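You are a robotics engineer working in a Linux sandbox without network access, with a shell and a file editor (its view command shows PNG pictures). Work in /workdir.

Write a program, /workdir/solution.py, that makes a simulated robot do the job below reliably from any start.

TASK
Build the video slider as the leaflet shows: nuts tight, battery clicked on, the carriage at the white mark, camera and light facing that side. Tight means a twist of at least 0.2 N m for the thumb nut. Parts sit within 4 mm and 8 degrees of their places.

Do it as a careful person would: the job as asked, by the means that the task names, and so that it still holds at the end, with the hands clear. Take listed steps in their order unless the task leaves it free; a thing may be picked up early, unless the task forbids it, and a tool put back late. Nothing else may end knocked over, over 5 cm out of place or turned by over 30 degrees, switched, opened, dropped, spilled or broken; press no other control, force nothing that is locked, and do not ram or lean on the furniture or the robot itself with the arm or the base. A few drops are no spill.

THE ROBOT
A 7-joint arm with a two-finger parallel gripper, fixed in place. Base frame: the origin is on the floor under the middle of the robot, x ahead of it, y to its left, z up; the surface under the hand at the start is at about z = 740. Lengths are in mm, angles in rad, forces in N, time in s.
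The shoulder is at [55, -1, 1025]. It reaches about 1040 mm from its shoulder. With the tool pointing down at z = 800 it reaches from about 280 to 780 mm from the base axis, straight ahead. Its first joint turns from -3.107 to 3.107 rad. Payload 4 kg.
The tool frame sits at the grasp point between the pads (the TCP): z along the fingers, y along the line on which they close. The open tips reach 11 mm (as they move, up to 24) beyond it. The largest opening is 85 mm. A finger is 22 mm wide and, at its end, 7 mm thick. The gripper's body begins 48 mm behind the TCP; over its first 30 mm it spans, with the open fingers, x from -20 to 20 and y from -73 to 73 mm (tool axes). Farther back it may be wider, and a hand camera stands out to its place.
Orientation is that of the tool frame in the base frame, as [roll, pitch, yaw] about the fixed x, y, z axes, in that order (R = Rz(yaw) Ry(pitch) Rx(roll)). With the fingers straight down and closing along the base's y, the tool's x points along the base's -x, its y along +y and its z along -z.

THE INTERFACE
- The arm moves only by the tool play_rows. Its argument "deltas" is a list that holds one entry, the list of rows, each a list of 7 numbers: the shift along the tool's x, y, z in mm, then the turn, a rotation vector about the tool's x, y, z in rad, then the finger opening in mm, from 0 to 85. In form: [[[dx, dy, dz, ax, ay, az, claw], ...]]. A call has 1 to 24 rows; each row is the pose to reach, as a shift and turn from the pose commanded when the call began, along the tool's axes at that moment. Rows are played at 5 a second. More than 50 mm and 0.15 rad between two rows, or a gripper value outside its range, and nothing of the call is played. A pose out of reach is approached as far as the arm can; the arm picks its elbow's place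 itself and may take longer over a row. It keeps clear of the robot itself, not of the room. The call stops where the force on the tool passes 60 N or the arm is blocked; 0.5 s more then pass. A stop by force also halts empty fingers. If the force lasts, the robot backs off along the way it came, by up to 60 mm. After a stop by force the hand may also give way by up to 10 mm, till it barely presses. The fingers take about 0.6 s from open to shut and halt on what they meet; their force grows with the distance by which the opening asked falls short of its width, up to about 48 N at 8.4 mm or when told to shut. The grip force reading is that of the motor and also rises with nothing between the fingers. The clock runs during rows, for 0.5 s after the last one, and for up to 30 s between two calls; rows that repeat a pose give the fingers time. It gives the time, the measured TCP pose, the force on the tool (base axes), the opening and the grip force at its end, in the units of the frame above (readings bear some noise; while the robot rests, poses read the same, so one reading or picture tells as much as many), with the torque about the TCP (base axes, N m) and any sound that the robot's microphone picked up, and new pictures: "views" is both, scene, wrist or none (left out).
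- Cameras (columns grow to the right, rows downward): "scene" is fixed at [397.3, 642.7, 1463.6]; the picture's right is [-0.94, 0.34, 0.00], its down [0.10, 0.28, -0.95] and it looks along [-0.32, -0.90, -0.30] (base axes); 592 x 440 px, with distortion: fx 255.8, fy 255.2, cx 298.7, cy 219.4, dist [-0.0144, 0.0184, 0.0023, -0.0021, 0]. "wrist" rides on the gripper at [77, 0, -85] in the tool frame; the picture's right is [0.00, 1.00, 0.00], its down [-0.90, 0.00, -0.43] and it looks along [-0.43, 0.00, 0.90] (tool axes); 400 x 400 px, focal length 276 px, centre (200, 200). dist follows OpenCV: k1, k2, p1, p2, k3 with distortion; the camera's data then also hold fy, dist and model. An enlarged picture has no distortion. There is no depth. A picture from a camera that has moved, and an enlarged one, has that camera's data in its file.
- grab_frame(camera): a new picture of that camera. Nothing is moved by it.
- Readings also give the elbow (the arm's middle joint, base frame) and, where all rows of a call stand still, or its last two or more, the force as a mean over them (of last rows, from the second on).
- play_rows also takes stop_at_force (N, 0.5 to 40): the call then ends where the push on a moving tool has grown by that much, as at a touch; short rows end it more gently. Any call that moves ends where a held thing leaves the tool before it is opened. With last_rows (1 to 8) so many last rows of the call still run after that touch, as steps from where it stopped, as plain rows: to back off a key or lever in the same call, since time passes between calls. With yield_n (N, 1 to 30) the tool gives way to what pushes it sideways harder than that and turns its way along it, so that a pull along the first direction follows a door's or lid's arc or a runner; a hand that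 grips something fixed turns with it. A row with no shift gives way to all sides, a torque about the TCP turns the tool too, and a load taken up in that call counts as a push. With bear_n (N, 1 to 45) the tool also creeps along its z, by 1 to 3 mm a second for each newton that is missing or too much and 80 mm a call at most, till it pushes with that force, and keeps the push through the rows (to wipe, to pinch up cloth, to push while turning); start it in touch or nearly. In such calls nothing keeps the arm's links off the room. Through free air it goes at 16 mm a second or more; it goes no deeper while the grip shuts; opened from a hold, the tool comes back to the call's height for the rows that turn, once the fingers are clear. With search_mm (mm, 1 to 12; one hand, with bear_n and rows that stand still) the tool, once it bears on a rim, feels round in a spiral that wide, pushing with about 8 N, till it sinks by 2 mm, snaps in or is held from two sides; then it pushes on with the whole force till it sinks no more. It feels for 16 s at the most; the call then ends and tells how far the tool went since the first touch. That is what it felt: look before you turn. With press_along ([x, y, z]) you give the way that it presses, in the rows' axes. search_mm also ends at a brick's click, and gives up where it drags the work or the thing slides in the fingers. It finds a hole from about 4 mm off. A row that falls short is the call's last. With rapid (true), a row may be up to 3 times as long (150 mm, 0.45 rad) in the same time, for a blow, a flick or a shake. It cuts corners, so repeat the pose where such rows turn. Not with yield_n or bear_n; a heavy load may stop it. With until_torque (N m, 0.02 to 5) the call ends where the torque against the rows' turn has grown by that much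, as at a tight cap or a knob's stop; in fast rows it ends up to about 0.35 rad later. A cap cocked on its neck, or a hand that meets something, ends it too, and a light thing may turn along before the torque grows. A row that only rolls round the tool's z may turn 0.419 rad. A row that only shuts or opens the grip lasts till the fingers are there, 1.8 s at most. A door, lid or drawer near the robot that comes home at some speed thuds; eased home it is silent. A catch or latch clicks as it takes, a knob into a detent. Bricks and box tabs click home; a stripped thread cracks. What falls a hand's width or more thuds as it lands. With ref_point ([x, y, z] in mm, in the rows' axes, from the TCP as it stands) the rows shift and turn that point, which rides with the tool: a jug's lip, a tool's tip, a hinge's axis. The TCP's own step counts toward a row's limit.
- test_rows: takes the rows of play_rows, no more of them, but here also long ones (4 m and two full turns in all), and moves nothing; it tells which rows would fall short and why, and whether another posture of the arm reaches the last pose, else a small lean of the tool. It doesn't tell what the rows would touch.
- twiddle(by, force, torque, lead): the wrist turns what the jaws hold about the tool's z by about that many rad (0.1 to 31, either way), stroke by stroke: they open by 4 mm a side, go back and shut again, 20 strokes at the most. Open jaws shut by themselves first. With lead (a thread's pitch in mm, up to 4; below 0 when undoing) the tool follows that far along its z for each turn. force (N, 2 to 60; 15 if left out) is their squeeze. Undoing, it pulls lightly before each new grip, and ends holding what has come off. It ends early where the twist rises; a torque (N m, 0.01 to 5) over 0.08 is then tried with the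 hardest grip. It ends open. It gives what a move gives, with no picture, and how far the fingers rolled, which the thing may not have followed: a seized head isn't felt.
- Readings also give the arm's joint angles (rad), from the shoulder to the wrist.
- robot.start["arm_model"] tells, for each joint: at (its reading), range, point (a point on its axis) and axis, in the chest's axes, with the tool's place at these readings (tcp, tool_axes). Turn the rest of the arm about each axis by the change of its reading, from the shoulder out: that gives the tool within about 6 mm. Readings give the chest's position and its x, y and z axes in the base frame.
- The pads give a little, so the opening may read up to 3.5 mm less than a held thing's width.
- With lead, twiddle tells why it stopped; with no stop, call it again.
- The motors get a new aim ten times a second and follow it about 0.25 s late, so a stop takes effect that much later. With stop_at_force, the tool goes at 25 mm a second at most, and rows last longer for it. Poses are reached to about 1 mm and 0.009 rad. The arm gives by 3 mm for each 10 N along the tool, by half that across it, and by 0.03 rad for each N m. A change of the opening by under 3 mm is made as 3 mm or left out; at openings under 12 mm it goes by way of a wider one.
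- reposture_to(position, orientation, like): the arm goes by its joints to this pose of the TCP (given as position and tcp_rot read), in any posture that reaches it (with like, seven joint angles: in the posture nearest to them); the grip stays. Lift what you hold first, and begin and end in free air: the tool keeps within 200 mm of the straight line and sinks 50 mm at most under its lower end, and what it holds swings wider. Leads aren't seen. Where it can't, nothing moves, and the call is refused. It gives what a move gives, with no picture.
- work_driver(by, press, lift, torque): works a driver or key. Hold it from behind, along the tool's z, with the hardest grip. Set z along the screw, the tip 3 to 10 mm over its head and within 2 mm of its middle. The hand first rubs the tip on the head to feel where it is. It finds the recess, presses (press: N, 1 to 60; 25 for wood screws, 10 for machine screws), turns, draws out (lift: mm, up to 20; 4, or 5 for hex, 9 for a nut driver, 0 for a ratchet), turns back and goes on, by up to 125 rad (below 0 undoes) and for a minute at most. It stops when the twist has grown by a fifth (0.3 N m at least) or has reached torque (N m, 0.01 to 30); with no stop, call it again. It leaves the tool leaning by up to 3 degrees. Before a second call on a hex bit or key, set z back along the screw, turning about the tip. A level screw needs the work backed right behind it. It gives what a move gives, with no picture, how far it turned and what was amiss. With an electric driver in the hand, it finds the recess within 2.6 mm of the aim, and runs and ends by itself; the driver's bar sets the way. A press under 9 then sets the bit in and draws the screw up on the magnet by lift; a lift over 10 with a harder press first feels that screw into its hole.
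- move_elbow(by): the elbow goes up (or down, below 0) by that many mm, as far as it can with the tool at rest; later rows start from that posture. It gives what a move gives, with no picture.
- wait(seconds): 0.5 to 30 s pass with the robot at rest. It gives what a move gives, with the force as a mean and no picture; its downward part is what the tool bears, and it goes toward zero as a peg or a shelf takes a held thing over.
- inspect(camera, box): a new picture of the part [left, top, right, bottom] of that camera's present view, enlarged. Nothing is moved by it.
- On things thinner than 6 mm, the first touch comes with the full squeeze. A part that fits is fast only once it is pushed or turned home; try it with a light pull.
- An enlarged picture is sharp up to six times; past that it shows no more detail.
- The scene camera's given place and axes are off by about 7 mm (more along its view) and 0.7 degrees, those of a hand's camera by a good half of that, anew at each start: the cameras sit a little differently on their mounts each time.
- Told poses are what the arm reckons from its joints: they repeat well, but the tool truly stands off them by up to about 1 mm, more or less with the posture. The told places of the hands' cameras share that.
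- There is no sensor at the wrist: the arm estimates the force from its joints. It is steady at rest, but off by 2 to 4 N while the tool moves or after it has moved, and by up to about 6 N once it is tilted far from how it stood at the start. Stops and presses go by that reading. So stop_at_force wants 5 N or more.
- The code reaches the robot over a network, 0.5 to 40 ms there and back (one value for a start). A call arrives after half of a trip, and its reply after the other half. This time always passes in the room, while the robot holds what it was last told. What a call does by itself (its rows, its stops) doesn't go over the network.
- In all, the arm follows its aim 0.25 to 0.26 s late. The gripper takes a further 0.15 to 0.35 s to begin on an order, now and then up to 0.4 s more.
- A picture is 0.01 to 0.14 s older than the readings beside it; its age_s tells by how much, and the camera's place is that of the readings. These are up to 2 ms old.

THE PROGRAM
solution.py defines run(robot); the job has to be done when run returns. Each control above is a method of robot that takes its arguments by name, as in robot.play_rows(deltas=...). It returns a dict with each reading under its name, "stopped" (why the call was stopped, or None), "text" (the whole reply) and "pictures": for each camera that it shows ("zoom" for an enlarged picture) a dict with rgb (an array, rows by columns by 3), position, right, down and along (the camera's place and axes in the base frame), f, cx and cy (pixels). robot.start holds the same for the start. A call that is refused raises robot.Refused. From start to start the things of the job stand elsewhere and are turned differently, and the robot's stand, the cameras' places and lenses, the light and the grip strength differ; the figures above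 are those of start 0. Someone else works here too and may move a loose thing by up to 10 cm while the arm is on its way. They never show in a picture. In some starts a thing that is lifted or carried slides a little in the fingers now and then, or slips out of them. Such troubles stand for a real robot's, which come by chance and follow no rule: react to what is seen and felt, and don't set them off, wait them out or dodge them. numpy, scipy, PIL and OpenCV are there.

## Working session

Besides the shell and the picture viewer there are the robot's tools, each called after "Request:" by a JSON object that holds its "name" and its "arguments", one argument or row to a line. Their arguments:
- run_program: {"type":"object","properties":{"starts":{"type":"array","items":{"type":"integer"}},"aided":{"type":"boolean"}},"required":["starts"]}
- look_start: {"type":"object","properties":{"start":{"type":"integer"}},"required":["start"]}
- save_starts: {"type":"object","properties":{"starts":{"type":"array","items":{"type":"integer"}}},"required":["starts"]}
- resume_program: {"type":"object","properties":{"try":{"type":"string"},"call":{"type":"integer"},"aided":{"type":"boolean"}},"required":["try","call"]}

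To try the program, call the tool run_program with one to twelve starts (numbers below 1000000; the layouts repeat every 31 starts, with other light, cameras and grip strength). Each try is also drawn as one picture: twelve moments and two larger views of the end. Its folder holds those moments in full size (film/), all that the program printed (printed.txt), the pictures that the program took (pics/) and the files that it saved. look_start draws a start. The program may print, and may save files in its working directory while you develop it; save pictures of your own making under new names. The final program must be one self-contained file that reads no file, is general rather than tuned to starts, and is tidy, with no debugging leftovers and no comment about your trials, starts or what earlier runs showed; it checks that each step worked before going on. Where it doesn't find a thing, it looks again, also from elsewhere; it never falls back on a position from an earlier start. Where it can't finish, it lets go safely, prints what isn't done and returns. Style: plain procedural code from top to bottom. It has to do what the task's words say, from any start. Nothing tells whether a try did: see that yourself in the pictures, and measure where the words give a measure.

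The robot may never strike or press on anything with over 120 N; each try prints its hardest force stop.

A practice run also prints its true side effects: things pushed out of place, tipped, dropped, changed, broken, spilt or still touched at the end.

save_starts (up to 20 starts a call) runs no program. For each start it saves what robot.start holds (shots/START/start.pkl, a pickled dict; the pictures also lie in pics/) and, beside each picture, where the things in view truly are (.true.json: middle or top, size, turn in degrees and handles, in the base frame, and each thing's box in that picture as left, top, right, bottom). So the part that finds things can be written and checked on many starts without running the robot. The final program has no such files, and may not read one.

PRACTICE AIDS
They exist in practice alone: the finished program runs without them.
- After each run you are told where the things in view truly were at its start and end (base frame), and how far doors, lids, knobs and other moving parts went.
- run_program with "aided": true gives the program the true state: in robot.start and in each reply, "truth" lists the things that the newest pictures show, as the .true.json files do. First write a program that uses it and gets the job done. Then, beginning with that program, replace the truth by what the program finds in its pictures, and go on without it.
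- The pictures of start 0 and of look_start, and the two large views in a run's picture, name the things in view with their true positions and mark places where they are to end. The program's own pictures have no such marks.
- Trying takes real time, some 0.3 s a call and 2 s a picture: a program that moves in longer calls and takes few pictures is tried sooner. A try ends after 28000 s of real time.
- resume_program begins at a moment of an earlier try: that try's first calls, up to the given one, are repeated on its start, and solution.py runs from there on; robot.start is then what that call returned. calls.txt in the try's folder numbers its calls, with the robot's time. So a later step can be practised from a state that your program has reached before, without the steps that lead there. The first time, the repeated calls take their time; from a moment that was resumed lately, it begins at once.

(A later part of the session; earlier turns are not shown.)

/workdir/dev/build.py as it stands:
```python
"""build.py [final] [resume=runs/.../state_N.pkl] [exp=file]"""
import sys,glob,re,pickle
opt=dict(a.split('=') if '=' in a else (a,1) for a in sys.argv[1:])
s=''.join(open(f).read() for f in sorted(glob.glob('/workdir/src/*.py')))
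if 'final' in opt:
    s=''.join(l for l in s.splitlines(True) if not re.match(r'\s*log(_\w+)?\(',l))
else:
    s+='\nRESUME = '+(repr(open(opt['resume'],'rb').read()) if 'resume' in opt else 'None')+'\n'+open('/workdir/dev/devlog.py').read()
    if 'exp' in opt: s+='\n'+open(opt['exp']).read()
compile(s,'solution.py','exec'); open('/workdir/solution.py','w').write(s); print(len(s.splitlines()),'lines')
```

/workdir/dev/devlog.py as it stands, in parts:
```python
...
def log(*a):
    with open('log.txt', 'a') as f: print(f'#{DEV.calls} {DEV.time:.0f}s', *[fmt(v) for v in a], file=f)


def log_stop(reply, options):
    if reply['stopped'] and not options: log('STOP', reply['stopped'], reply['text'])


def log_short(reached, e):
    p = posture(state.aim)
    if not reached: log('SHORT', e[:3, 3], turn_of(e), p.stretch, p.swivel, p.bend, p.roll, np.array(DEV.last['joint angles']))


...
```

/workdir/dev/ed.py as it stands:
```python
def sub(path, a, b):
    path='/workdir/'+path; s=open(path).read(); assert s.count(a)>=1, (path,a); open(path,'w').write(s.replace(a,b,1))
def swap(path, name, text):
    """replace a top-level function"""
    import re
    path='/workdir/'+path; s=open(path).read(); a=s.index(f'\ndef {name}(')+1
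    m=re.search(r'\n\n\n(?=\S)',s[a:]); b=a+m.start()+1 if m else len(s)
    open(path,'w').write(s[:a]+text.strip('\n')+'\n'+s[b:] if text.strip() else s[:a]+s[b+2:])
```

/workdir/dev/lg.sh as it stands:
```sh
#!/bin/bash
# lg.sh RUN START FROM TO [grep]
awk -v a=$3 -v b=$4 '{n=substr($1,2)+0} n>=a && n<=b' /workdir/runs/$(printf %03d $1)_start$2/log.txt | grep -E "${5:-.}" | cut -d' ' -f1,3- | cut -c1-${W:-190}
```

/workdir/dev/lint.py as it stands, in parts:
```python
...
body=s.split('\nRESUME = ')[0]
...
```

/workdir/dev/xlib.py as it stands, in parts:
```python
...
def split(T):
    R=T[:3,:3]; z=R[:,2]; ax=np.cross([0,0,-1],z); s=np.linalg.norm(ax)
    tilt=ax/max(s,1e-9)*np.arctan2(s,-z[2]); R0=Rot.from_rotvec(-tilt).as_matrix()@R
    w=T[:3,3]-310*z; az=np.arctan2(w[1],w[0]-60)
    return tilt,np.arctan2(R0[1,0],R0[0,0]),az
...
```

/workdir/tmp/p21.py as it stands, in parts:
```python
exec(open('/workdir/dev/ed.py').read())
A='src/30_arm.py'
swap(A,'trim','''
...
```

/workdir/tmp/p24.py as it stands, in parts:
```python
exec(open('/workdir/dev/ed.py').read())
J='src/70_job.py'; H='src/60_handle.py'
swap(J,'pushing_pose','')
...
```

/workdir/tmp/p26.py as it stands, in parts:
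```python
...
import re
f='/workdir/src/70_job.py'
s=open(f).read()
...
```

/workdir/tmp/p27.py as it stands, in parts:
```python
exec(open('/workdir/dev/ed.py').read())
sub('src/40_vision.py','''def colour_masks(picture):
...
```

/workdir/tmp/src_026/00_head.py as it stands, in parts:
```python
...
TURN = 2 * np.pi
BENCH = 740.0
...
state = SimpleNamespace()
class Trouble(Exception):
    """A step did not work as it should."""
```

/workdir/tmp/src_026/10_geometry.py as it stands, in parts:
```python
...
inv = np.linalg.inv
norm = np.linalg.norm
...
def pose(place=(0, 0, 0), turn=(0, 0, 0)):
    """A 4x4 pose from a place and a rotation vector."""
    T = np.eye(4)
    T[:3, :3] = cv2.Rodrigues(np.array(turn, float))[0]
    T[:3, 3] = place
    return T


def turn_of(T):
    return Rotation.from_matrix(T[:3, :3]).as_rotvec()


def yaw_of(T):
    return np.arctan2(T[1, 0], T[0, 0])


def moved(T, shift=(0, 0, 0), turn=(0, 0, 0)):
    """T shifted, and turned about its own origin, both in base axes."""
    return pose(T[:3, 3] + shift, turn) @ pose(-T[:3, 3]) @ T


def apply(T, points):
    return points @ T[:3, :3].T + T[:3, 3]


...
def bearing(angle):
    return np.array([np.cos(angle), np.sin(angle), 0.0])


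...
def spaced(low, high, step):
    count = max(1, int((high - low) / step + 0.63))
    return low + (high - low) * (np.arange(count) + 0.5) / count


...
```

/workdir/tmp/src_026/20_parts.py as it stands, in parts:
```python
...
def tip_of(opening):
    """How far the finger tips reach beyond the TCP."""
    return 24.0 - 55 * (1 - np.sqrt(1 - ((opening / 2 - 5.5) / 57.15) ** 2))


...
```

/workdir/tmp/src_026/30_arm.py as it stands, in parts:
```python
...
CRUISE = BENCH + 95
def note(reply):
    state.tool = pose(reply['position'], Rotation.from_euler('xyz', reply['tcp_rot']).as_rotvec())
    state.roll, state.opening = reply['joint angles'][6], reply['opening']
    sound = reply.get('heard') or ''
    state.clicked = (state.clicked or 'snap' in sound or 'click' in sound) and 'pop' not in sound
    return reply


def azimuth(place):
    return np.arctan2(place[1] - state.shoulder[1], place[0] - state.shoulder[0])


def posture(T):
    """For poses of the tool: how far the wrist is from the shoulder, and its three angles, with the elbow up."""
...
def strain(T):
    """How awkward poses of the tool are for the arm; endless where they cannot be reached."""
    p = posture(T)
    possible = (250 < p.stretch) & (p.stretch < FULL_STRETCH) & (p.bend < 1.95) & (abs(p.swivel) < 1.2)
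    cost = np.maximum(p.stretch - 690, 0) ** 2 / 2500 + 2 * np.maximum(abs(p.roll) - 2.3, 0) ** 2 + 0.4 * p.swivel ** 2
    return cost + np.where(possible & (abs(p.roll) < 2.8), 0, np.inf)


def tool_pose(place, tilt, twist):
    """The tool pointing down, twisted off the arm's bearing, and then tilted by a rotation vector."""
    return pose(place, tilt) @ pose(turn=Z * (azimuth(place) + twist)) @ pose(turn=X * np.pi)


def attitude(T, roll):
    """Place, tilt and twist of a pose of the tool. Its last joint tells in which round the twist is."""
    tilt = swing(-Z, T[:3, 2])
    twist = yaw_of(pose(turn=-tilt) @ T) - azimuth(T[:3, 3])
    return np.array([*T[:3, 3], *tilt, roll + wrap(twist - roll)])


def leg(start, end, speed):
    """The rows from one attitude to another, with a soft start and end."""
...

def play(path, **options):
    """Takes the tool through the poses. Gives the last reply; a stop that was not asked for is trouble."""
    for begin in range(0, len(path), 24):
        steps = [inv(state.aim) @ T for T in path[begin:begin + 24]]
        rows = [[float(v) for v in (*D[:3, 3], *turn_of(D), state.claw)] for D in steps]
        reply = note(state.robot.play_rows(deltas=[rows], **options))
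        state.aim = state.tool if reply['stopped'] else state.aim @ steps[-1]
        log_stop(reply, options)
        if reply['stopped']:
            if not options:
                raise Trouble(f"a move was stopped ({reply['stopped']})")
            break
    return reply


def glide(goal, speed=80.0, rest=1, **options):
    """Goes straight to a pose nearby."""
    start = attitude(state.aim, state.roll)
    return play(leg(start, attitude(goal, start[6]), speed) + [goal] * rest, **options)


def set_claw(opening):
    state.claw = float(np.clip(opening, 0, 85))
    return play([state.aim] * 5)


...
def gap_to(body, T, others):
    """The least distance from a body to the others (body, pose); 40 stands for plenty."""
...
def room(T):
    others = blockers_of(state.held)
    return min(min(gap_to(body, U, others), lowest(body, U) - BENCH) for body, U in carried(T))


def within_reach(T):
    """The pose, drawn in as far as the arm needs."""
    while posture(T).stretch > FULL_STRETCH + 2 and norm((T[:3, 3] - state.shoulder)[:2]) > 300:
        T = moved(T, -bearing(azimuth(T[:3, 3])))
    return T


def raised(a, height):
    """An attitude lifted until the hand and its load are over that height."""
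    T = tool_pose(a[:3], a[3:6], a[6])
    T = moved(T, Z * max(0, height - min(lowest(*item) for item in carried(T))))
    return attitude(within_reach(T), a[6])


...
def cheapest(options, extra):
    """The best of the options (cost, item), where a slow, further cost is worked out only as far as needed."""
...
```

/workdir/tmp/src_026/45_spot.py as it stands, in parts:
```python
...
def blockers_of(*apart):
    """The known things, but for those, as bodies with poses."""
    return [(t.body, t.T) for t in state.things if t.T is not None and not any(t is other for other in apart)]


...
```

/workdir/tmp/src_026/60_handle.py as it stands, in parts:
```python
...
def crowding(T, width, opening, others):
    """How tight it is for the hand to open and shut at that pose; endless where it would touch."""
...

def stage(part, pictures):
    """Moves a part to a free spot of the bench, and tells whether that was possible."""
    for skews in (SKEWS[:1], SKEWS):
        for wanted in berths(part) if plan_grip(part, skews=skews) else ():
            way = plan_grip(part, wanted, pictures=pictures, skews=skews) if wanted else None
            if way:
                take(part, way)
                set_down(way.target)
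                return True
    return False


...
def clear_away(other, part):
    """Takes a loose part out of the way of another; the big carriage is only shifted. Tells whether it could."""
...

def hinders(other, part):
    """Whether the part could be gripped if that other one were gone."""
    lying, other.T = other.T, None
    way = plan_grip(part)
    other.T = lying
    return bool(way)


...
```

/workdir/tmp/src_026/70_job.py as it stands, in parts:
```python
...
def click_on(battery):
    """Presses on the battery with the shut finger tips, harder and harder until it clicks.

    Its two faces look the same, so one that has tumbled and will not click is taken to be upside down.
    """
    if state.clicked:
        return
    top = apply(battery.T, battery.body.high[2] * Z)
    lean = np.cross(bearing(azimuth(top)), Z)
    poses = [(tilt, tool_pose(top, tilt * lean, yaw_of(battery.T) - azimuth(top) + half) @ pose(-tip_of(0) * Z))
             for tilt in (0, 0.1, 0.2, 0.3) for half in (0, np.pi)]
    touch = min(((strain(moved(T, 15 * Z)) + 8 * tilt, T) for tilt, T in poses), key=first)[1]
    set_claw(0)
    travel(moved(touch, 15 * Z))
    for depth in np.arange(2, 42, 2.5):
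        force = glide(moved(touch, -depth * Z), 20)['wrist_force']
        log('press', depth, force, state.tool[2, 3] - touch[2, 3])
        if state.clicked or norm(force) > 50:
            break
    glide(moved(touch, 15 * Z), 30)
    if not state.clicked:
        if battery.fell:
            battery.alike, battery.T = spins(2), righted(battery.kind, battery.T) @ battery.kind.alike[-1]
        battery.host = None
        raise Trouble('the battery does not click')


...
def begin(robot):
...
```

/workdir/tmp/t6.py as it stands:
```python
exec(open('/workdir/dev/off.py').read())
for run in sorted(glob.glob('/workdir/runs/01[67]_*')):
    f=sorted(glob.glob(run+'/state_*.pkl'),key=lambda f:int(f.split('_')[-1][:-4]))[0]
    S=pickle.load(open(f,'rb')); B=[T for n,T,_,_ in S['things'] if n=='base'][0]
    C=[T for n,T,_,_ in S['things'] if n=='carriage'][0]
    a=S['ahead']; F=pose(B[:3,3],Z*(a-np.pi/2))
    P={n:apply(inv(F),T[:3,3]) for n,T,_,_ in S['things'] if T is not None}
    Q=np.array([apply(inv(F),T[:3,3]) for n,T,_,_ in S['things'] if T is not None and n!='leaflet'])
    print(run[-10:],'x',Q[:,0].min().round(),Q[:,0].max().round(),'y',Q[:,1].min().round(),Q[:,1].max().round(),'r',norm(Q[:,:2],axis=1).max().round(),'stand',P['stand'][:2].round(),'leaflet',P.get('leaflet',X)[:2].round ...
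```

Request:
{"name": "run_program", "arguments": {
  "starts": [74,226,94,134,225,99,233,200]
}}

```text
start 74: the program ran to its end; ended at 1923 s after 793 calls; force stops 0; side effects: none; picture: runs/032_start74/film.png
truly, at the start (base frame, mm): slider base middle [509.0, -332.0, 770.0], turned -135.0 degrees; rod saddle middle [513.0, -158.0, 750.0], turned 173.0 degrees; slider rod middle [323.0, -170.0, 759.0], turned -131.0 degrees; rod clamp middle [834.0, -225.0, 748.0], turned -84.0 degrees; rod saddle middle [612.0, -109.0, 750.0], turned 158.0 degrees; slider rod middle [360.0, -201.0, 759.0], turned -131.0 degrees; rod clamp middle [538.0, 26.0, 748.0], turned -165.0 degrees; carriage middle [406.0, -296.0, 753.0], turned -142.0 degrees; bubble level middle [605.0, -38.0, 748.0], turned 111.0 degrees; camera riser middle [724.0, -259.0, 756.0], turned 58.0 degrees; mini camera middle [322.0, -516.0, 764.0], turned -138.0 degrees; accessory post middle [189.0, -418.0, 780.0], turned -133.0 degrees; accessory post middle [145.0, -465.0, 780.0], turned -133.0 degrees; memory drive middle [225.0, -672.0, 766.0], turned 123.0 degrees; microphone middle [515.0, -455.0, 770.0], turned -34.0 degrees; windscreen middle [346.0, -656.0, 761.0], turned -79.0 degrees
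truly, at the end (base frame, mm): slider base middle [509.0, -332.0, 770.0], turned -135.0 degrees; slider rod middle [497.0, -319.0, 772.0], turned 45.0 degrees; rod clamp middle [622.0, -220.0, 780.0], turned -136.0 degrees; rod saddle middle [397.0, -444.0, 762.0], turned 45.0 degrees; slider rod middle [522.0, -345.0, 772.0], turned -135.0 degrees; rod clamp middle [397.0, -445.0, 780.0], turned -137.0 degrees; carriage middle [510.0, -333.0, 787.0], turned -135.0 degrees; bubble level middle [544.0, -299.0, 803.0], turned -120.0 degrees; camera riser middle [510.0, -333.0, 808.0], turned -45.0 degrees; mini camera middle [505.0, -328.0, 840.0], turned -135.0 degrees; accessory post middle [566.0, -276.0, 819.0], turned 135.0 degrees; accessory post middle [453.0, -390.0, 819.0], turned 135.0 degrees; memory drive middle [477.0, -365.0, 810.0], turned 45.0 degrees; microphone middle [566.0, -276.0, 868.0], turned -43.0 degrees; windscreen middle [566.0, -276.0, 889.0], turned 4.0 degrees; cube light middle [450.0, -387.0, 860.0], turned -135.0 degrees
The slider is built.

start 226: the program ran to its end; ended at 2034 s after 831 calls; force stops 0; side effects: none; picture: runs/032_start226/film.png
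truly, at the start (base frame, mm): slider base middle [519.0, -416.0, 770.0], turned -137.0 degrees; rod saddle middle [515.0, -223.0, 750.0], turned 161.0 degrees; slider rod middle [346.0, -240.0, 759.0], turned -135.0 degrees; rod clamp middle [578.0, -175.0, 748.0], turned -4.0 degrees; rod saddle middle [624.0, -102.0, 750.0], turned 49.0 degrees; slider rod middle [380.0, -274.0, 759.0], turned -135.0 degrees; rod clamp middle [541.0, -63.0, 748.0], turned -42.0 degrees; carriage middle [392.0, -380.0, 753.0], turned -138.0 degrees; bubble level middle [606.0, -455.0, 748.0], turned 130.0 degrees; camera riser middle [866.0, -352.0, 756.0], turned 91.0 degrees; mini camera middle [344.0, -603.0, 764.0], turned -125.0 degrees; accessory post middle [241.0, -442.0, 780.0], turned -121.0 degrees; accessory post middle [207.0, -498.0, 780.0], turned -121.0 degrees; memory drive middle [226.0, -305.0, 766.0], turned -115.0 degrees; microphone middle [306.0, -690.0, 770.0], turned -151.0 degrees; windscreen middle [209.0, -730.0, 761.0], turned 162.0 degrees
truly, at the end (base frame, mm): slider base middle [519.0, -416.0, 770.0], turned -137.0 degrees; slider rod middle [532.0, -429.0, 772.0], turned -137.0 degrees; rod clamp middle [404.0, -525.0, 780.0], turned -139.0 degrees; rod saddle middle [403.0, -525.0, 762.0], turned -137.0 degrees; slider rod middle [507.0, -403.0, 772.0], turned -137.0 degrees; rod clamp middle [635.0, -308.0, 780.0], turned 41.0 degrees; carriage middle [519.0, -417.0, 787.0], turned -137.0 degrees; bubble level middle [555.0, -384.0, 803.0], turned 48.0 degrees; mini camera middle [515.0, -413.0, 840.0], turned -137.0 degrees; accessory post middle [578.0, -362.0, 819.0], turned -47.0 degrees; accessory post middle [461.0, -472.0,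 819.0], turned -136.0 degrees; microphone middle [578.0, -363.0, 868.0], turned -137.0 degrees; windscreen middle [578.0, -362.0, 889.0], turned 177.0 degrees; cube light middle [459.0, -469.0, 860.0], turned -136.0 degrees; colour filter middle [451.0, -461.0, 870.0], turned -136.0 degrees; thumb nut middle [403.0, -525.0, 796.0], turned -39.0 degrees
Trouble: the carriage is no longer where it was.
The slider is built.

start 94: the program ran to its end; ended at 1949 s after 795 calls; force stops 0; side effects: none; picture: runs/032_start94/film.png
truly, at the start (base frame, mm): slider base middle [451.0, 414.0, 770.0], turned 133.0 degrees; rod saddle middle [205.0, 437.0, 750.0], turned 29.0 degrees; slider rod middle [268.0, 234.0, 759.0], turned -45.0 degrees; rod clamp middle [163.0, 511.0, 748.0], turned 131.0 degrees; rod saddle middle [106.0, 397.0, 750.0], turned -91.0 degrees; slider rod middle [302.0, 268.0, 759.0], turned -45.0 degrees; rod clamp middle [290.0, 603.0, 748.0], turned -142.0 degrees; carriage middle [404.0, 287.0, 753.0], turned -37.0 degrees; bubble level middle [411.0, 664.0, 748.0], turned -105.0 degrees; camera riser middle [307.0, 441.0, 756.0], turned -54.0 degrees; mini camera middle [607.0, 203.0, 764.0], turned 163.0 degrees; accessory post middle [543.0, 80.0, 780.0], turned -54.0 degrees; accessory post middle [582.0, 27.0, 780.0], turned -54.0 degrees; memory drive middle [623.0, -18.0, 766.0], turned 151.0 degrees; microphone middle [761.0, 191.0, 770.0], turned -135.0 degrees; windscreen middle [727.0, 112.0, 761.0], turned -81.0 degrees
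truly, at the end (base frame, mm): slider base middle [451.0, 414.0, 770.0], turned 133.0 degrees; rod saddle middle [343.0, 530.0, 762.0], turned 133.0 degrees; slider rod middle [438.0, 401.0, 772.0], turned -47.0 degrees; rod clamp middle [560.0, 298.0, 780.0], turned -48.0 degrees; rod saddle middle [559.0, 297.0, 762.0], turned 133.0 degrees; slider rod middle [464.0, 427.0, 772.0], turned 133.0 degrees; rod clamp middle [342.0, 530.0, 780.0], turned -48.0 degrees; carriage middle [452.0, 413.0, 787.0], turned 133.0 degrees; bubble level middle [485.0, 379.0, 803.0], turned -39.0 degrees; mini camera middle [458.0, 418.0, 840.0], turned 133.0 degrees; accessory post middle [397.0, 472.0, 819.0], turned -137.0 degrees; microphone middle [508.0, 355.0, 868.0], turned -137.0 degrees; windscreen middle [507.0, 355.0, 889.0], turned -118.0 degrees; cube light middle [400.0, 475.0, 860.0], turned 133.0 degrees; colour filter middle [408.0, 482.0, 870.0], turned -47.0 degrees; thumb nut middle [559.0, 298.0, 796.0], turned -119.0 degrees
The slider is built.

start 134: the program ran to its end; ended at 1964 s after 773 calls; force stops 0; side effects: none; picture: runs/032_start134/film.png
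truly, at the start (base frame, mm): slider base middle [452.0, -449.0, 770.0], turned -134.0 degrees; rod saddle middle [595.0, -217.0, 750.0], turned 9.0 degrees; slider rod middle [316.0, -269.0, 759.0], turned -137.0 degrees; rod clamp middle [660.0, -173.0, 748.0], turned -177.0 degrees; rod saddle middle [544.0, -41.0, 750.0], turned 173.0 degrees; slider rod middle [349.0, -305.0, 759.0], turned -137.0 degrees; rod clamp middle [510.0, -259.0, 748.0], turned 4.0 degrees; carriage middle [402.0, -366.0, 753.0], turned -135.0 degrees; bubble level middle [710.0, -341.0, 748.0], turned -10.0 degrees; camera riser middle [486.0, -89.0, 756.0], turned 58.0 degrees; mini camera middle [319.0, -635.0, 764.0], turned -57.0 degrees; accessory post middle [191.0, -516.0, 780.0], turned -132.0 degrees; accessory post middle [147.0, -564.0, 780.0], turned -132.0 degrees; memory drive middle [404.0, -707.0, 766.0], turned 1.0 degrees; microphone middle [324.0, -468.0, 770.0], turned -141.0 degrees; windscreen middle [264.0, -696.0, 761.0], turned 39.0 degrees
truly, at the end (base frame, mm): slider base middle [452.0, -449.0, 770.0], turned -134.0 degrees; rod saddle middle [563.0, -335.0, 762.0], turned 46.0 degrees; slider rod middle [466.0, -462.0, 772.0], turned 46.0 degrees; rod clamp middle [563.0, -335.0, 780.0], turned 44.0 degrees; rod saddle middle [342.0, -564.0, 762.0], turned -134.0 degrees; slider rod middle [440.0, -437.0, 772.0], turned 46.0 degrees; rod clamp middle [342.0, -563.0, 780.0], turned 44.0 degrees; carriage middle [452.0, -450.0, 787.0], turned -134.0 degrees; bubble level middle [486.0, -416.0, 803.0], turned 64.0 degrees; camera riser middle [452.0, -451.0, 808.0], turned -44.0 degrees; mini camera middle [448.0, -446.0, 840.0], turned -134.0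 degrees; accessory post middle [508.0, -393.0, 819.0], turned 136.0 degrees; accessory post middle [397.0, -508.0, 819.0], turned 46.0 degrees; memory drive middle [421.0, -484.0, 810.0], turned 47.0 degrees; microphone middle [508.0, -393.0, 868.0], turned -44.0 degrees; windscreen middle [508.0, -393.0, 889.0], turned 110.0 degrees
The slider is built.

start 225: the program ran to its end; ended at 1299 s after 562 calls; force stops 0; side effects: none; picture: runs/032_start225/film.png
truly, at the start (base frame, mm): slider base middle [474.0, -509.0, 770.0], turned -135.0 degrees; rod saddle middle [537.0, -292.0, 750.0], turned -132.0 degrees; slider rod middle [339.0, -299.0, 759.0], turned -134.0 degrees; rod clamp middle [477.0, -216.0, 748.0], turned 132.0 degrees; rod saddle middle [553.0, -148.0, 750.0], turned -179.0 degrees; slider rod middle [513.0, -567.0, 747.0], turned -133.0 degrees; rod clamp middle [609.0, -211.0, 748.0], turned -129.0 degrees; carriage middle [431.0, -400.0, 753.0], turned 53.0 degrees; bubble level middle [606.0, -308.0, 748.0], turned -129.0 degrees; camera riser middle [798.0, -473.0, 756.0], turned 116.0 degrees; mini camera middle [308.0, -696.0, 764.0], turned -169.0 degrees; accessory post middle [181.0, -574.0, 780.0], turned -139.0 degrees; accessory post middle [131.0, -616.0, 780.0], turned -139.0 degrees; memory drive middle [38.0, -627.0, 766.0], turned -87.0 degrees; microphone middle [272.0, -611.0, 770.0], turned -111.0 degrees; windscreen middle [177.0, -833.0, 761.0], turned -164.0 degrees
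truly, at the end (base frame, mm): slider base middle [474.0, -509.0, 770.0], turned -135.0 degrees; rod saddle middle [362.0, -622.0, 762.0], turned 45.0 degrees; slider rod middle [339.0, -299.0, 759.0], turned -134.0 degrees; rod clamp middle [477.0, -216.0, 748.0], turned 132.0 degrees; rod saddle middle [587.0, -396.0, 762.0], turned 45.0 degrees; slider rod middle [511.0, -564.0, 748.0], turned -133.0 degrees; rod clamp middle [609.0, -211.0, 748.0], turned -129.0 degrees; carriage middle [431.0, -400.0, 753.0], turned 53.0 degrees; bubble level middle [543.0, -209.0, 748.0], turned -14.0 degrees; camera riser middle [798.0, -473.0, 756.0], turned 116.0 degrees; mini camera middle [282.0, -532.0, 764.0], turned -157.0 degrees; accessory post middle [181.0, -574.0, 780.0], turned -139.0 degrees; accessory post middle [131.0, -616.0, 780.0], turned -139.0 degrees; memory drive middle [38.0, -627.0, 766.0], turned -87.0 degrees; microphone middle [272.0, -611.0, 770.0], turned -111.0 degrees; windscreen middle [177.0, -833.0, 761.0], turned -164.0 degrees
Trouble: a move was stopped (stopped in row 4: the held thing left the tool; the commanded pose is now the measured one).
Trouble: the light is no longer where it was.
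Trouble: the rod cannot be gripped.
Trouble: the rod cannot be gripped.
Trouble: the rod cannot be gripped.
Trouble: the rod cannot be gripped.
Trouble: the rod cannot be gripped.
Trouble: the rod cannot be gripped.
Not done: back rod, front rod, right clamp, left clamp, right nut, left nut, carriage, level, riser, drive, left post, right post, camera, light, microphone, battery, filter, windscreen.

start 99: the program ran to its end; ended at 1929 s after 761 calls; force stops 0; side effects: none; picture: runs/032_start99/film.png
truly, at the start (base frame, mm): slider base middle [378.0, -488.0, 770.0], turned -134.0 degrees; rod saddle middle [488.0, -220.0, 750.0], turned -89.0 degrees; slider rod middle [270.0, -249.0, 759.0], turned -134.0 degrees; rod clamp middle [431.0, -285.0, 748.0], turned 93.0 degrees; rod saddle middle [465.0, -88.0, 750.0], turned -66.0 degrees; slider rod middle [297.0, -330.0, 747.0], turned -135.0 degrees; rod clamp middle [586.0, -308.0, 748.0], turned 150.0 degrees; carriage middle [306.0, -411.0, 753.0], turned -131.0 degrees; bubble level middle [675.0, -497.0, 748.0], turned 61.0 degrees; camera riser middle [414.0, -48.0, 756.0], turned 131.0 degrees; mini camera middle [167.0, -655.0, 764.0], turned -160.0 degrees; accessory post middle [107.0, -473.0, 780.0], turned -137.0 degrees; accessory post middle [59.0, -517.0, 780.0], turned -137.0 degrees; memory drive middle [11.0, -620.0, 766.0], turned -119.0 degrees; microphone middle [309.0, -716.0, 770.0], turned 0.0 degrees; windscreen middle [-5.0, -734.0, 761.0], turned 62.0 degrees
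truly, at the end (base frame, mm): slider base middle [378.0, -488.0, 770.0], turned -134.0 degrees; rod saddle middle [488.0, -374.0, 762.0], turned -134.0 degrees; slider rod middle [392.0, -500.0, 772.0], turned 46.0 degrees; rod clamp middle [268.0, -603.0, 780.0], turned 45.0 degrees; rod saddle middle [268.0, -602.0, 762.0], turned 46.0 degrees; slider rod middle [365.0, -476.0, 772.0], turned 46.0 degrees; rod clamp middle [488.0, -374.0, 780.0], turned -136.0 degrees; carriage middle [378.0, -490.0, 787.0], turned -134.0 degrees; bubble level middle [411.0, -456.0, 803.0], turned -113.0 degrees; camera riser middle [378.0, -490.0, 808.0], turned -134.0 degrees; mini camera middle [374.0, -486.0, 840.0], turned -134.0 degrees; accessory post middle [322.0, -547.0, 819.0], turned 45.0 degrees; accessory post middle [434.0, -432.0, 819.0], turned -134.0 degrees; memory drive middle [346.0, -523.0, 810.0], turned -134.0 degrees; microphone middle [433.0, -432.0, 868.0], turned 46.0 degrees; windscreen middle [433.0, -432.0, 889.0], turned 118.0 degrees
The slider is built.

start 233: the program ran to its end; ended at 2352 s after 982 calls; force stops 0; side effects: none; picture: runs/032_start233/film.png
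truly, at the start (base frame, mm): slider base middle [507.0, -492.0, 770.0], turned -143.0 degrees; rod saddle middle [556.0, -255.0, 750.0], turned -151.0 degrees; slider rod middle [347.0, -306.0, 759.0], turned -135.0 degrees; rod clamp middle [652.0, -279.0, 748.0], turned 98.0 degrees; rod saddle middle [546.0, -96.0, 750.0], turned 168.0 degrees; slider rod middle [381.0, -339.0, 759.0], turned -135.0 degrees; rod clamp middle [565.0, -187.0, 748.0], turned 38.0 degrees; carriage middle [440.0, -387.0, 753.0], turned -131.0 degrees; bubble level middle [608.0, -111.0, 748.0], turned -127.0 degrees; camera riser middle [692.0, -348.0, 756.0], turned -147.0 degrees; mini camera middle [352.0, -694.0, 764.0], turned -133.0 degrees; accessory post middle [181.0, -573.0, 780.0], turned -149.0 degrees; accessory post middle [125.0, -606.0, 780.0], turned -149.0 degrees; memory drive middle [199.0, -472.0, 766.0], turned -125.0 degrees; microphone middle [358.0, -789.0, 770.0], turned 61.0 degrees; windscreen middle [331.0, -515.0, 761.0], turned -39.0 degrees
truly, at the end (base frame, mm): slider base middle [507.0, -492.0, 770.0], turned -142.0 degrees; slider rod middle [518.0, -507.0, 772.0], turned 37.0 degrees; rod clamp middle [633.0, -396.0, 780.0], turned 35.0 degrees; rod saddle middle [381.0, -588.0, 762.0], turned 37.0 degrees; slider rod middle [496.0, -477.0, 772.0], turned -143.0 degrees; rod clamp middle [381.0, -589.0, 780.0], turned 36.0 degrees; carriage middle [507.0, -492.0, 787.0], turned -143.0 degrees; bubble level middle [546.0, -463.0, 803.0], turned 25.0 degrees; camera riser middle [507.0, -493.0, 808.0], turned 37.0 degrees; mini camera middle [504.0, -488.0, 840.0], turned -143.0 degrees; accessory post middle [571.0, -444.0, 819.0],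 turned 37.0 degrees; accessory post middle [444.0, -541.0, 819.0], turned -143.0 degrees; memory drive middle [471.0, -520.0, 810.0], turned -143.0 degrees; microphone middle [571.0, -444.0, 868.0], turned 38.0 degrees; windscreen middle [571.0, -444.0, 889.0], turned 68.0 degrees; cube light middle [441.0, -538.0, 860.0], turned -143.0 degrees
Trouble: the arm fell short of its aim.
Trouble: the arm fell short of its aim.
Trouble: a move was stopped (stopped in row 6: the held thing left the tool; the commanded pose is now the measured one).
Trouble: the light is no longer where it was.
Trouble: a move was stopped (stopped in row 5: the held thing left the tool; the commanded pose is now the measured one).
The slider is built.

start 200: the program ran to its end; ended at 1955 s after 788 calls; force stops 0; side effects: none; picture: runs/032_start200/film.png
truly, at the start (base frame, mm): slider base middle [475.0, -431.0, 770.0], turned -134.0 degrees; rod saddle middle [717.0, -310.0, 750.0], turned 121.0 degrees; slider rod middle [312.0, -255.0, 759.0], turned -135.0 degrees; rod clamp middle [479.0, -264.0, 748.0], turned -61.0 degrees; rod saddle middle [570.0, -60.0, 750.0], turned 22.0 degrees; slider rod middle [346.0, -289.0, 759.0], turned -135.0 degrees; rod clamp middle [542.0, -227.0, 748.0], turned -115.0 degrees; carriage middle [351.0, -409.0, 753.0], turned -140.0 degrees; bubble level middle [725.0, -210.0, 748.0], turned -157.0 degrees; camera riser middle [507.0, -133.0, 756.0], turned 45.0 degrees; mini camera middle [338.0, -636.0, 764.0], turned -157.0 degrees; accessory post middle [192.0, -498.0, 780.0], turned -151.0 degrees; accessory post middle [135.0, -529.0, 780.0], turned -151.0 degrees; memory drive middle [202.0, -649.0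, 766.0], turned -106.0 degrees; microphone middle [377.0, -703.0, 770.0], turned -155.0 degrees; windscreen middle [498.0, -532.0, 761.0], turned 171.0 degrees
truly, at the end (base frame, mm): slider base middle [475.0, -432.0, 770.0], turned -134.0 degrees; rod saddle middle [364.0, -545.0, 762.0], turned 46.0 degrees; slider rod middle [488.0, -444.0, 772.0], turned -134.0 degrees; rod clamp middle [364.0, -546.0, 780.0], turned 44.0 degrees; rod saddle middle [586.0, -317.0, 762.0], turned -134.0 degrees; slider rod middle [462.0, -419.0, 772.0], turned -134.0 degrees; rod clamp middle [586.0, -318.0, 780.0], turned -136.0 degrees; carriage middle [475.0, -432.0, 787.0], turned -134.0 degrees; mini camera middle [472.0, -427.0, 840.0], turned -134.0 degrees; accessory post middle [531.0, -374.0, 819.0], turned 46.0 degrees; accessory post middle [420.0, -489.0, 819.0], turned 46.0 degrees; microphone middle [532.0, -374.0, 868.0], turned -134.0 degrees; windscreen middle [531.0, -374.0, 889.0], turned 179.0 degrees; cube light middle [417.0, -486.0, 860.0], turned -134.0 degrees; colour filter middle [409.0, -479.0, 870.0], turned -134.0 degrees; thumb nut middle [586.0, -318.0, 796.0], turned 102.0 degrees
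Trouble: the clamp is no longer where it was.
The slider is built.
```

```bash
cd /workdir; grep -n -A22 "===== back rod" runs/032_start225/log.txt | cut -d' ' -f1,3- | cut -c1-170; echo; grep -B3 -A1 "SHORT" runs/032_start233/log.txt | cut -d' ' -f1,3- | cut -c1-190 | head -24; cat dev/t6.py
```

```text
67:#171 ===== back rod real 476 cpu 74
68-#183 fit26 examine rod q 0.75 [513.7 -565.8 746.6] 4 
69-#183 plan rod skew [0 0 0] width 15 open 23 tcp [0 0 -19.97] tilt 0.00 0.00 roll -1.43 1.67 stretch 727 679
70-#186 fit27 refit rod q 0.75 [514.9 -565 746.5] 0.26 [-1.44 -0.31 0.01] 
71-#188 grip rod opening 14.80 width 15
72-#191 STOP stopped in row 4: the held thing left the tool; the commanded pose is now the measured one time: 396.8
73-position: -555.9, 854.1]
74-tcp_rot: -0.003, -2.327]
75-wrist_force: 0.5, 1.1]
76-torque: 0.07, 0.23]
77-opening:
78-gripper_force:
79-joint [-0.894, 1.243, 0.017, 0.318, -0.014, 1.583, -1.426]
80-elbow: -314.1, 1160.0]
81-joints a turn about the tool's z of: [1.571, -4.538]
82-chest [0.0, -0.1, 1024.9]
83-chest [[1.0, 0.0, 0.0], [0.0, 1.0, 0.0], [0.0, 0.0, 1.0]]
84-stopped row 4: the held thing left the tool; the commanded pose is now the measured one
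85-#191 TROUBLE a move was stopped (stopped in row 4: the held thing left the tool; the commanded pose is now the measured one)
86-#203 sides 6.40 0.71 [0 -0 1] | 5.60 0.65 [0 0 -1] | 2.70 0.40 [0 -0 1] |
87-#203 fit28 examine rod q 0.71 [511.7 -563.3 746.9] 4 
88-#203 plan rod none
89-#203 plan rod none

#327 fit47 refit nut q 0.75 [795.8 -390.6 740.1] 1.00 [1.31 0.61 0.05] 
#329 grip nut opening 26.40 width 26
#330 fit48 hold firm nut 0.75 [-0.2 -0.3 0.1] [-0 -1 0] true 
#334 SHORT [174.89 -50.34 -143.93] [-0.79 0.3 -1.27] 672.04 -0.00 1.75 0.00 [-0.1 1.29 0.56 0.5 -0.17 1.4 1.33]
#334 TROUBLE the arm fell short of its aim
--
#368 fit51 refit nut q 0.76 [795.6 -390.1 740.2] 1.00 [0.44 -0.63 -0.01] 
#370 grip nut opening 26.40 width 26
#371 fit52 hold firm nut 0.75 [-0.1 -0.3 0.1] [-0 1 0] true 
#375 SHORT [34.09 -13.19 -63.33] [-0.1 0.15 -0.29] 677.64 0.00 1.78 0.00 [-0.4 1.23 -0.03 0.59 0.08 1.82 0.25]
#375 TROUBLE the arm fell short of its aim
#380 SHORT [101.91 -239.04 -54.05] [0.8 0.11 0.77] 719.42 -0.66 1.10 1.82 [-0.21 1.31 0.45 0.71 0.07 1.61 1.17]
#389 sides 1.90 0.55 [1 -0 0.2] | 1.20 0.30 [-0.8 0 0.6] | 0.80 0.29 [-0 -0 -1] | 0.80 0.26 [0 0 1] | 0.40 0.12 [-0.1 -0.2 1] |
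"""plan the fetch for a logged examine record: t6.py RUN:START:n[:r] ..."""
src=open('/workdir/dev/mc2.py').read().split('for k,(title')[0].replace('int(sys.argv[1])','0'); exec(src)
examine=lambda *a:None
for a in sys.argv[1:]:
    b=a.split(':'); run=folder(':'.join(b[:2])); r=records(run)[int(b[2])]; pics,others=revive(run,r)
    fs=sorted(glob.glob(run+'/state_*.pkl'),key=lambda f:int(f.split('_')[-1][:-4]))
    f=[f for f in fs if int(f.split('_')[-1][:-4])<pics[0].call][-1]; restore(f); state.work_area=pickle.load(open(f,'rb'))['extra']['work_area']
    part=min([t for t in named(r['name'])],key=lambda t:any(n==t.name and np.allclose(U,t.T,atol=3) for n,U in r['others']))
    part.fell=True; part.T=recognise(part,r['T'],pics[:2],others)[1] if 'r' in b[3:] else r['T']
    job=next(j for t,j in STEPS.items() if j.name==part.name and t not in state.built); host=state.built[job.host]
    if 'f' in b[3:]: part.alike,part.T=spins(2),part.T@part.kind.alike[-1]
    if 'k' in b[3:]: named('rack')[0].T=None; c=named('carriage')[0]; c.T=moved(c.T,unit((c.T-part.T)[:3,3]*(1,1,0))*-gap_to(part.body,part.T,[(c.body,c.T)]))
    trace.clear(); t0=time.time()
    try: fetch(part,[host.T@job.seat@S for S in part.alike],job.entry+10); res='ok'
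    except Trouble as e: res='FAIL'
    print(a,res,part.name,r['T'][2,:3].round(1),trace,f'{time.time()-t0:.0f}s',flush=True)
```

```bash
cd /workdir && W=170 dev/lg.sh 32 233 300 440 "plan|SHORT|TROUBLE|examine|STOP|SOUND|spot" | grep -v " spot " | head -30; sed -n '330,338p;372,382p' runs/032_start233/calls.txt | tr '\n' ';'; echo; grep -c SHORT runs/0{18,19,20,22,23,26,32}*/log.txt | grep -v ':0' | tr '\n' ' '
```

```text
#310 fit46 examine nut q 0.85 [794.9 -389.4 740.1] 2 
#310 plan nut none
#322 plan nut skew [0 -0 0] width 26 open 41 tcp [-13.71 0 27.87] tilt 0.65 0.65 roll 1.80 -0.00 stretch 720 673
#334 SHORT [174.89 -50.34 -143.93] [-0.79 0.3 -1.27] 672.04 -0.00 1.75 0.00 [-0.1 1.29 0.56 0.5 -0.17 1.4 1.33]
#334 TROUBLE the arm fell short of its aim
#351 fit50 examine nut q 0.83 [796.2 -389.6 740.2] 2 
#351 plan nut none
#363 plan nut skew [0 -0 0] width 26 open 41 tcp [-13.71 0 27.87] tilt 0.65 0.65 roll 1.81 -0.00 stretch 720 676
#375 SHORT [34.09 -13.19 -63.33] [-0.1 0.15 -0.29] 677.64 0.00 1.78 0.00 [-0.4 1.23 -0.03 0.59 0.08 1.82 0.25]
#375 TROUBLE the arm fell short of its aim
#380 SHORT [101.91 -239.04 -54.05] [0.8 0.11 0.77] 719.42 -0.66 1.10 1.82 [-0.21 1.31 0.45 0.71 0.07 1.61 1.17]
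#395 fit53 examine nut q 0.56 [515.3 -326.9 743.8] 4 
#395 plan nut none
#395 plan nut none
#399 fit54 examine carriage q 0.91 [439.7 -387.8 740.2] 2 
#399 plan carriage skew [0 0 0] width 58.80 open 73.80 tcp [-0 0 24.96] tilt 0.00 0.00 roll 1.65 1.74 stretch 545 548
#419 fit58 examine nut q -0.01 [512.2 -326.2 755.5] 2 
#431 spotted nut ((0.91 [550 -305 756] [-0 0.1 -1]) (0.81 [550 -306 739] [0 -0 1]) (0.54 [540 -307 744] [-0.6 -0 0.8]) (0.53 [552 -299 742] [-0.6 -0 0.8]))
#437 fit59 examine nut q 0.92 [550.1 -305.6 756.2] 2 
#437 plan nut none
330 696.2 s inspect;331 697.9 s play_rows;332 704.5 s play_rows;333 707.1 s play_rows;334 710.8 s play_rows;335 711.9 s play_rows;336 713.3 s play_rows;337 719.0 s play_rows;338 721.1 s play_rows;372 781.5 s play_rows;373 787.2 s play_rows;374 790.5 s play_rows;375 792.6 s play_rows;376 793.8 s play_rows;377 795.1 s play_rows;378 796.7 s play_rows;379 802.0 s play_rows;380 802.8 s play_rows;381 803.5 s play_rows;382 804.2 s play_rows;
runs/023_start71/log.txt:1 runs/032_start233/log.txt:3 
```

```bash
cd /workdir; cat > dev/e6.py <<'EOF'
def experiment(robot):
    begin(robot)
    out = bearing(azimuth(state.tool[:3, 3]))
    for k, step in enumerate((out * 14 + 4 * Z, -out * 3, out * 4)):
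        path = [moved(state.aim, step * (i + 1)) for i in range(24)]
        r = play(path)
        log(k, 'stopped', r['stopped'], 'keys', [x for x in r if x not in robot.start], r['text'].split('\n')[-1][:300], r['text'].split('\n')[0][:300])
        log('stretch tool', posture(state.tool).stretch, 'nearest row', np.argmin([norm((T - state.tool)[:3, 3]) for T in path]), np.array([posture(T).stretch for T in path]).round())
        before = state.tool; state.aim = state.tool
        r = play([moved(state.aim, -10 * out - 10 * Z)] * 3)
        log('then', (state.tool - before)[:3, 3] @ out, (state.tool - before)[2, 3], r['stopped'])
EOF
python3 dev/build.py exp=dev/e6.py
```

```text
2227 lines
```

Request:
{"name": "run_program", "arguments": {
  "starts": [0],
  "aided": true
}}

```text
start 0: the program ran to its end; ended at 17 s after 6 calls; force stops 0; side effects: none; picture: runs/033_start0/film.png
truly, at the start (base frame, mm): slider base middle [486.0, -421.0, 770.0], turned -137.0 degrees; rod saddle middle [578.0, -96.0, 750.0], turned -48.0 degrees; slider rod middle [291.0, -274.0, 759.0], turned -135.0 degrees; rod clamp middle [513.0, -232.0, 748.0], turned -38.0 degrees; rod saddle middle [488.0, -115.0, 750.0], turned 146.0 degrees; slider rod middle [324.0, -308.0, 759.0], turned -135.0 degrees; rod clamp middle [621.0, -131.0, 748.0], turned 147.0 degrees; carriage middle [415.0, -349.0, 753.0], turned -140.0 degrees; bubble level middle [598.0, -416.0, 748.0], turned 23.0 degrees; camera riser middle [719.0, -299.0, 756.0], turned -44.0 degrees; mini camera middle [294.0, -661.0, 764.0], turned -38.0 degrees; accessory post middle [150.0, -516.0, 780.0], turned -115.0 degrees; accessory post middle [123.0, -575.0, 780.0], turned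 -115.0 degrees; memory drive middle [402.0, -637.0, 766.0], turned 178.0 degrees; microphone middle [558.0, -503.0, 770.0], turned 178.0 degrees; windscreen middle [377.0, -769.0, 761.0], turned -9.0 degrees
truly, at the end (base frame, mm): slider base middle [486.0, -421.0, 770.0], turned -137.0 degrees; rod saddle middle [578.0, -96.0, 750.0], turned -48.0 degrees; slider rod middle [291.0, -274.0, 759.0], turned -135.0 degrees; rod clamp middle [513.0, -232.0, 748.0], turned -38.0 degrees; rod saddle middle [488.0, -115.0, 750.0], turned 146.0 degrees; slider rod middle [324.0, -308.0, 759.0], turned -135.0 degrees; rod clamp middle [621.0, -131.0, 748.0], turned 147.0 degrees; carriage middle [415.0, -349.0, 753.0], turned -140.0 degrees; bubble level middle [598.0, -416.0, 748.0], turned 23.0 degrees; camera riser middle [719.0, -299.0, 756.0], turned -44.0 degrees; mini camera middle [294.0, -661.0, 764.0], turned -38.0 degrees; accessory post middle [150.0, -516.0, 780.0], turned -115.0 degrees; accessory post middle [123.0, -575.0, 780.0], turned -115.0 degrees; memory drive middle [402.0, -637.0, 766.0], turned 178.0 degrees; microphone middle [558.0, -503.0, 770.0], turned 178.0 degrees; windscreen middle [377.0, -769.0, 761.0], turned -9.0 degrees
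```

```bash
cd /workdir && cut -c1-520 runs/033_start0/log.txt
```

```text
#1 3s 0 stopped None keys (out of reach, approached as far as the arm can joints allow a turn about the tool's z of) chest axes: [[1.0, 0.0, 0.0], [0.0, 1.0, 0.0], [0.0, 0.0, 1.0]] time: 3.2
#1 3s stretch tool 734.58 nearest row 12 [572 586 600 614 628 642 656 670 684 698 712 726 740 754 768 782 796 811 825 839 853 867 882 896]
#2 4s then -9.87 -9.60 None
#3 10s 1 stopped None keys (joints allow a turn about the tool's z of) chest axes: [[1.0, 0.0, 0.0], [0.0, 1.0, 0.0], [0.0, 0.0, 1.0]] time: 9.8
#3 10s stretch tool 659.79 nearest row 23 [718 716 713 711 708 705 703 700 698 695 693 690 688 685 682 680 677 675 672 670 667 665 662 660]
#4 11s then -9.03 -10.00 None
#5 16s 2 stopped None keys (joints allow a turn about the tool's z of) chest axes: [[1.0, 0.0, 0.0], [0.0, 1.0, 0.0], [0.0, 0.0, 1.0]] time: 16.2
#5 16s stretch tool 728.40 nearest row 23 [649 653 656 659 663 666 670 673 676 680 683 687 690 693 697 700 704 707 711 714 718 721 725 728]
#6 17s then -10.20 -9.40 None
```

```bash
cd /workdir && cat > tmp/p28.py <<'EOF'
exec(open('/workdir/dev/ed.py').read())
swap('src/30_arm.py','play','''
def play(path, **options):
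    """Takes the tool through the poses, as far as it gets. Gives the last reply; a stop not asked for is trouble."""
    for begin in range(0, len(path), 24):
        steps = [inv(state.aim) @ T for T in path[begin:begin + 24]]
        rows = [[float(v) for v in (*D[:3, 3], *turn_of(D), state.claw)] for D in steps]
        reply = note(state.robot.play_rows(deltas=[rows], **options))
        ended = reply['stopped'] or 'out of reach' in reply['text']
        state.aim = state.tool if ended else state.aim @ steps[-1]
        log_stop(reply, options)
        if reply['stopped'] and not options:
            raise Trouble(f"a move was stopped ({reply['stopped']})")
        if ended or norm((state.aim - state.tool)[:3, 3]) > 40:
            break
    return reply
''')
swap('src/30_arm.py','trim','''
def is_at(T):
    error = inv(T) @ state.tool
    return norm(error[:3, 3]) < 8 and norm(turn_of(error)) < 0.06


def trim():
    """Rows count from the commanded pose. This moves the idea of it toward where the free tool really is."""
    error = inv(state.aim) @ state.tool
    log_short(is_at(state.aim), error)
    state.aim = state.aim @ pose(error[:3, 3] / 2, turn_of(error) / 2) if is_at(state.aim) else state.tool
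''')
swap('src/30_arm.py','travel','''
def route(goal):
    """A way up, across and down to a pose, no higher than is needed to keep clear of everything."""
    start, end = attitude(state.aim, state.roll), attitude(goal, posture(goal).roll)
    speed = 170.0 if state.held else 220.0
    wanted = min(15, room(state.aim) - 1, room(goal) - 1)
    floor = BENCH if norm((end - start)[:2]) < 60 else CRUISE
    clearance, best = -np.inf, []
    for height in np.arange(floor, BENCH + 340, 30):
        stops = [start, raised(start, height), raised(end, height), end]
        path = [within_reach(T) for a, b in zip(stops, stops[1:]) for T in leg(a, b, speed)] + [goal]
        least = min(room(T) for T in path)
        if least > clearance + 0.5:
            clearance, best = least, path
        if clearance >= wanted:
            break
    if clearance < min(wanted, 2):
        raise Trouble('no free way was found')
    return best + [goal]


def travel(goal, strict=True):
    for _ in range(3):
        play(route(goal))
        trim()
        if is_at(goal):
            return
    if strict:
        raise Trouble('the arm fell short of its aim')
''')
sub('dev/devlog.py','''def log_stop(reply, options):
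''','''def log_stop(reply, options):
    if 'out of reach' in reply['text']: log('OUT OF REACH', [l for l in reply['text'].split('\\n') if 'out of reach' in l], vars(posture(state.tool)), reply['joint angles'])
''')
sub('dev/devlog.py',"log('STOP', reply['stopped'], reply['text'])","log('STOP', reply['stopped'][:50], reply['position'])")
sub('src/60_handle.py','''def hinders(other, part):''','''def touching(place, yaws):
    """Poses of the tool, as (cost, pose), with its shut finger tips on a place."""
    lean = np.cross(bearing(azimuth(place)), Z)
    poses = [(tilt, tool_pose(place, tilt * lean, yaw - azimuth(place)) @ pose(-tip_of(0) * Z))
             for tilt in np.arange(0, 0.85, 0.1) for yaw in yaws]
    return [(strain(moved(T, 15 * Z)) + 8 * tilt, T) for tilt, T in poses]


def nudge(part):
    """Draws a part away from what it lies against, with the shut finger tips on its top. Tells whether it could."""
    def gain(stroke):
        inside = cv2.pointPolygonTest(state.work_area, (middle + stroke)[:2].tolist(), True)
        return gap_to(part.body, moved(part.T, stroke), others) + 0.5 * min(inside, 0)

    others, middle, points = blockers_of(part), apply(part.T, part.body.middle), apply(part.T, part.body.cloud)
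    stroke = max((20 * bearing(a) for a in spaced(0, TURN, 0.2)), key=gain)
    top = max(points, key=lambda p: p[2] - norm((p - middle)[:2]))
    start = cheapest(touching(top, np.arctan2(stroke[1], stroke[0]) + np.arange(4) * TURN / 4),
                     lambda T: sum(crowding(moved(T, s), 0, 0, others) for s in (0, stroke)) + abs(T[:3, 1] @ stroke) / 20)[1]
    log('nudge', part.name, stroke, gain(0 * X), gain(stroke), start is not None)
    if start is None or gain(stroke) < gain(0 * X) + 2:
        return False
    set_claw(0)
    travel(moved(start, 15 * Z))
    for goal in (moved(start, -3 * Z), moved(start, stroke - 3 * Z)):
        glide(goal, 20, 2, stop_at_force=20)
    glide(within_reach(moved(state.aim, 20 * Z)), 30)
    return True


def hinders(other, part):''')
sub('src/60_handle.py','''stage(part, pictures)
                or any(clear_away(t, part) for t in neighbours)):''','''stage(part, pictures) or nudge(part)
                or any(clear_away(t, part) for t in neighbours)):''')
sub('src/70_job.py','''    lean = np.cross(bearing(azimuth(top)), Z)
    poses = [(tilt, tool_pose(top, tilt * lean, yaw_of(battery.T) - azimuth(top) + half) @ pose(-tip_of(0) * Z))
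             for tilt in (0, 0.1, 0.2, 0.3) for half in (0, np.pi)]
    touch = min(((strain(moved(T, 15 * Z)) + 8 * tilt, T) for tilt, T in poses), key=first)[1]
''','''    touch = min(touching(top, yaw_of(battery.T) + np.array([0, np.pi])), key=first)[1]
''')
EOF
python3 tmp/p28.py && python3 dev/build.py final && python3 dev/lint.py; sed -n '1,/for k,(title/p' dev/mc2.py | cut -c1-220; for s in 65 66 68 71 72; do echo "$s: $(grep -B6 -m1 'cannot be gripped' runs/023_start$s/log.txt | grep -E 'examine' | tail -1 | cut -c1-100)"; grep -E "examine|TROUBLE" runs/023_start$s/log.txt | grep -B12 -m1 'cannot be gripped' | grep -E "examine (filter|carriage|rod)" | tail -2 | cut -c1-100; done; ls runs/032_start225/state* runs/032_start233/state_2* runs/032_start233/state_3*
```

```text
2076 lines
long 1783 126
"""Can tumbled parts be righted?  mc2.py SEED [kinds]"""
__name__='x'
exec(open('/workdir/dev/plan.py').read())
rng=np.random.default_rng(int(sys.argv[1])); log=lambda *a:None
runs=[r for r in sorted(glob.glob('/workdir/runs/019_*')) if len(glob.glob(r+'/state_*'))>=21]
look_around=lambda p:[]
locate=lambda p:[]
trace=[]
def take(part,way):
    A=way.source@way.approach; B=way.target@way.hold
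    trace.append(f"{part.name[:3]} w{way.grip.width:.0f} {np.arccos(min(1,-A[2,2])):.2f}>{np.arccos(min(1,-B[2,2])):.2f}"+('s' if norm(way.approach-way.hold)>1e-6 else '')); state.cur=part
def set_down(T): state.cur.T=T
for k,(title,job) in enumerate(STEPS.items()):
65: #1110 2724s fit171 examine rack q 0.85 [329.7 -228.4 739.8] 2 
#1088 2672s fit169 examine filter q -0.06 [374.1 -249.5 741.5] 2 
#1106 2713s fit170 examine filter q 0.94 [315 -328.9 739.7] 2 
66: 
#659 1778s fit93 examine carriage q 0.81 [497.9 -454.7 746.7] 2 [0.06 0.14 0.11]
#694 1856s fit98 examine carriage q 0.82 [497.7 -454.7 746.6] 2 [-0.07 0.12 -0]
68: #1082 2476s fit181 examine filter q 0.93 [164.9 -530.5 740.2] 2 
#1065 2437s fit180 examine filter q 0.00 [122.3 -496.3 744.6] 2 
#1082 2476s fit181 examine filter q 0.93 [164.9 -530.5 740.2] 2 
71: 
#421 976s fit49 examine rod q 0.73 [377.8 -273.8 759.7] 4 [-1.25 -0.84 0.74]
#464 1085s fit54 examine rod q 0.73 [377.7 -273.8 759.7] 4 [-1.33 -0.81 0.72]
72: 
#608 1617s fit88 examine carriage q 0.91 [415 -397 769.3] 2 [-0.04 -0.09 0.13]
#642 1685s fit93 examine carriage q 0.89 [415 -396.9 769.2] 2 [-0.07 -0.02 0.06]
runs/032_start225/state_118.pkl
runs/032_start225/state_145.pkl
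runs/032_start225/state_171.pkl
runs/032_start225/state_560.pkl
runs/032_start233/state_214.pkl
runs/032_start233/state_253.pkl
runs/032_start233/state_279.pkl
runs/032_start233/state_305.pkl
```

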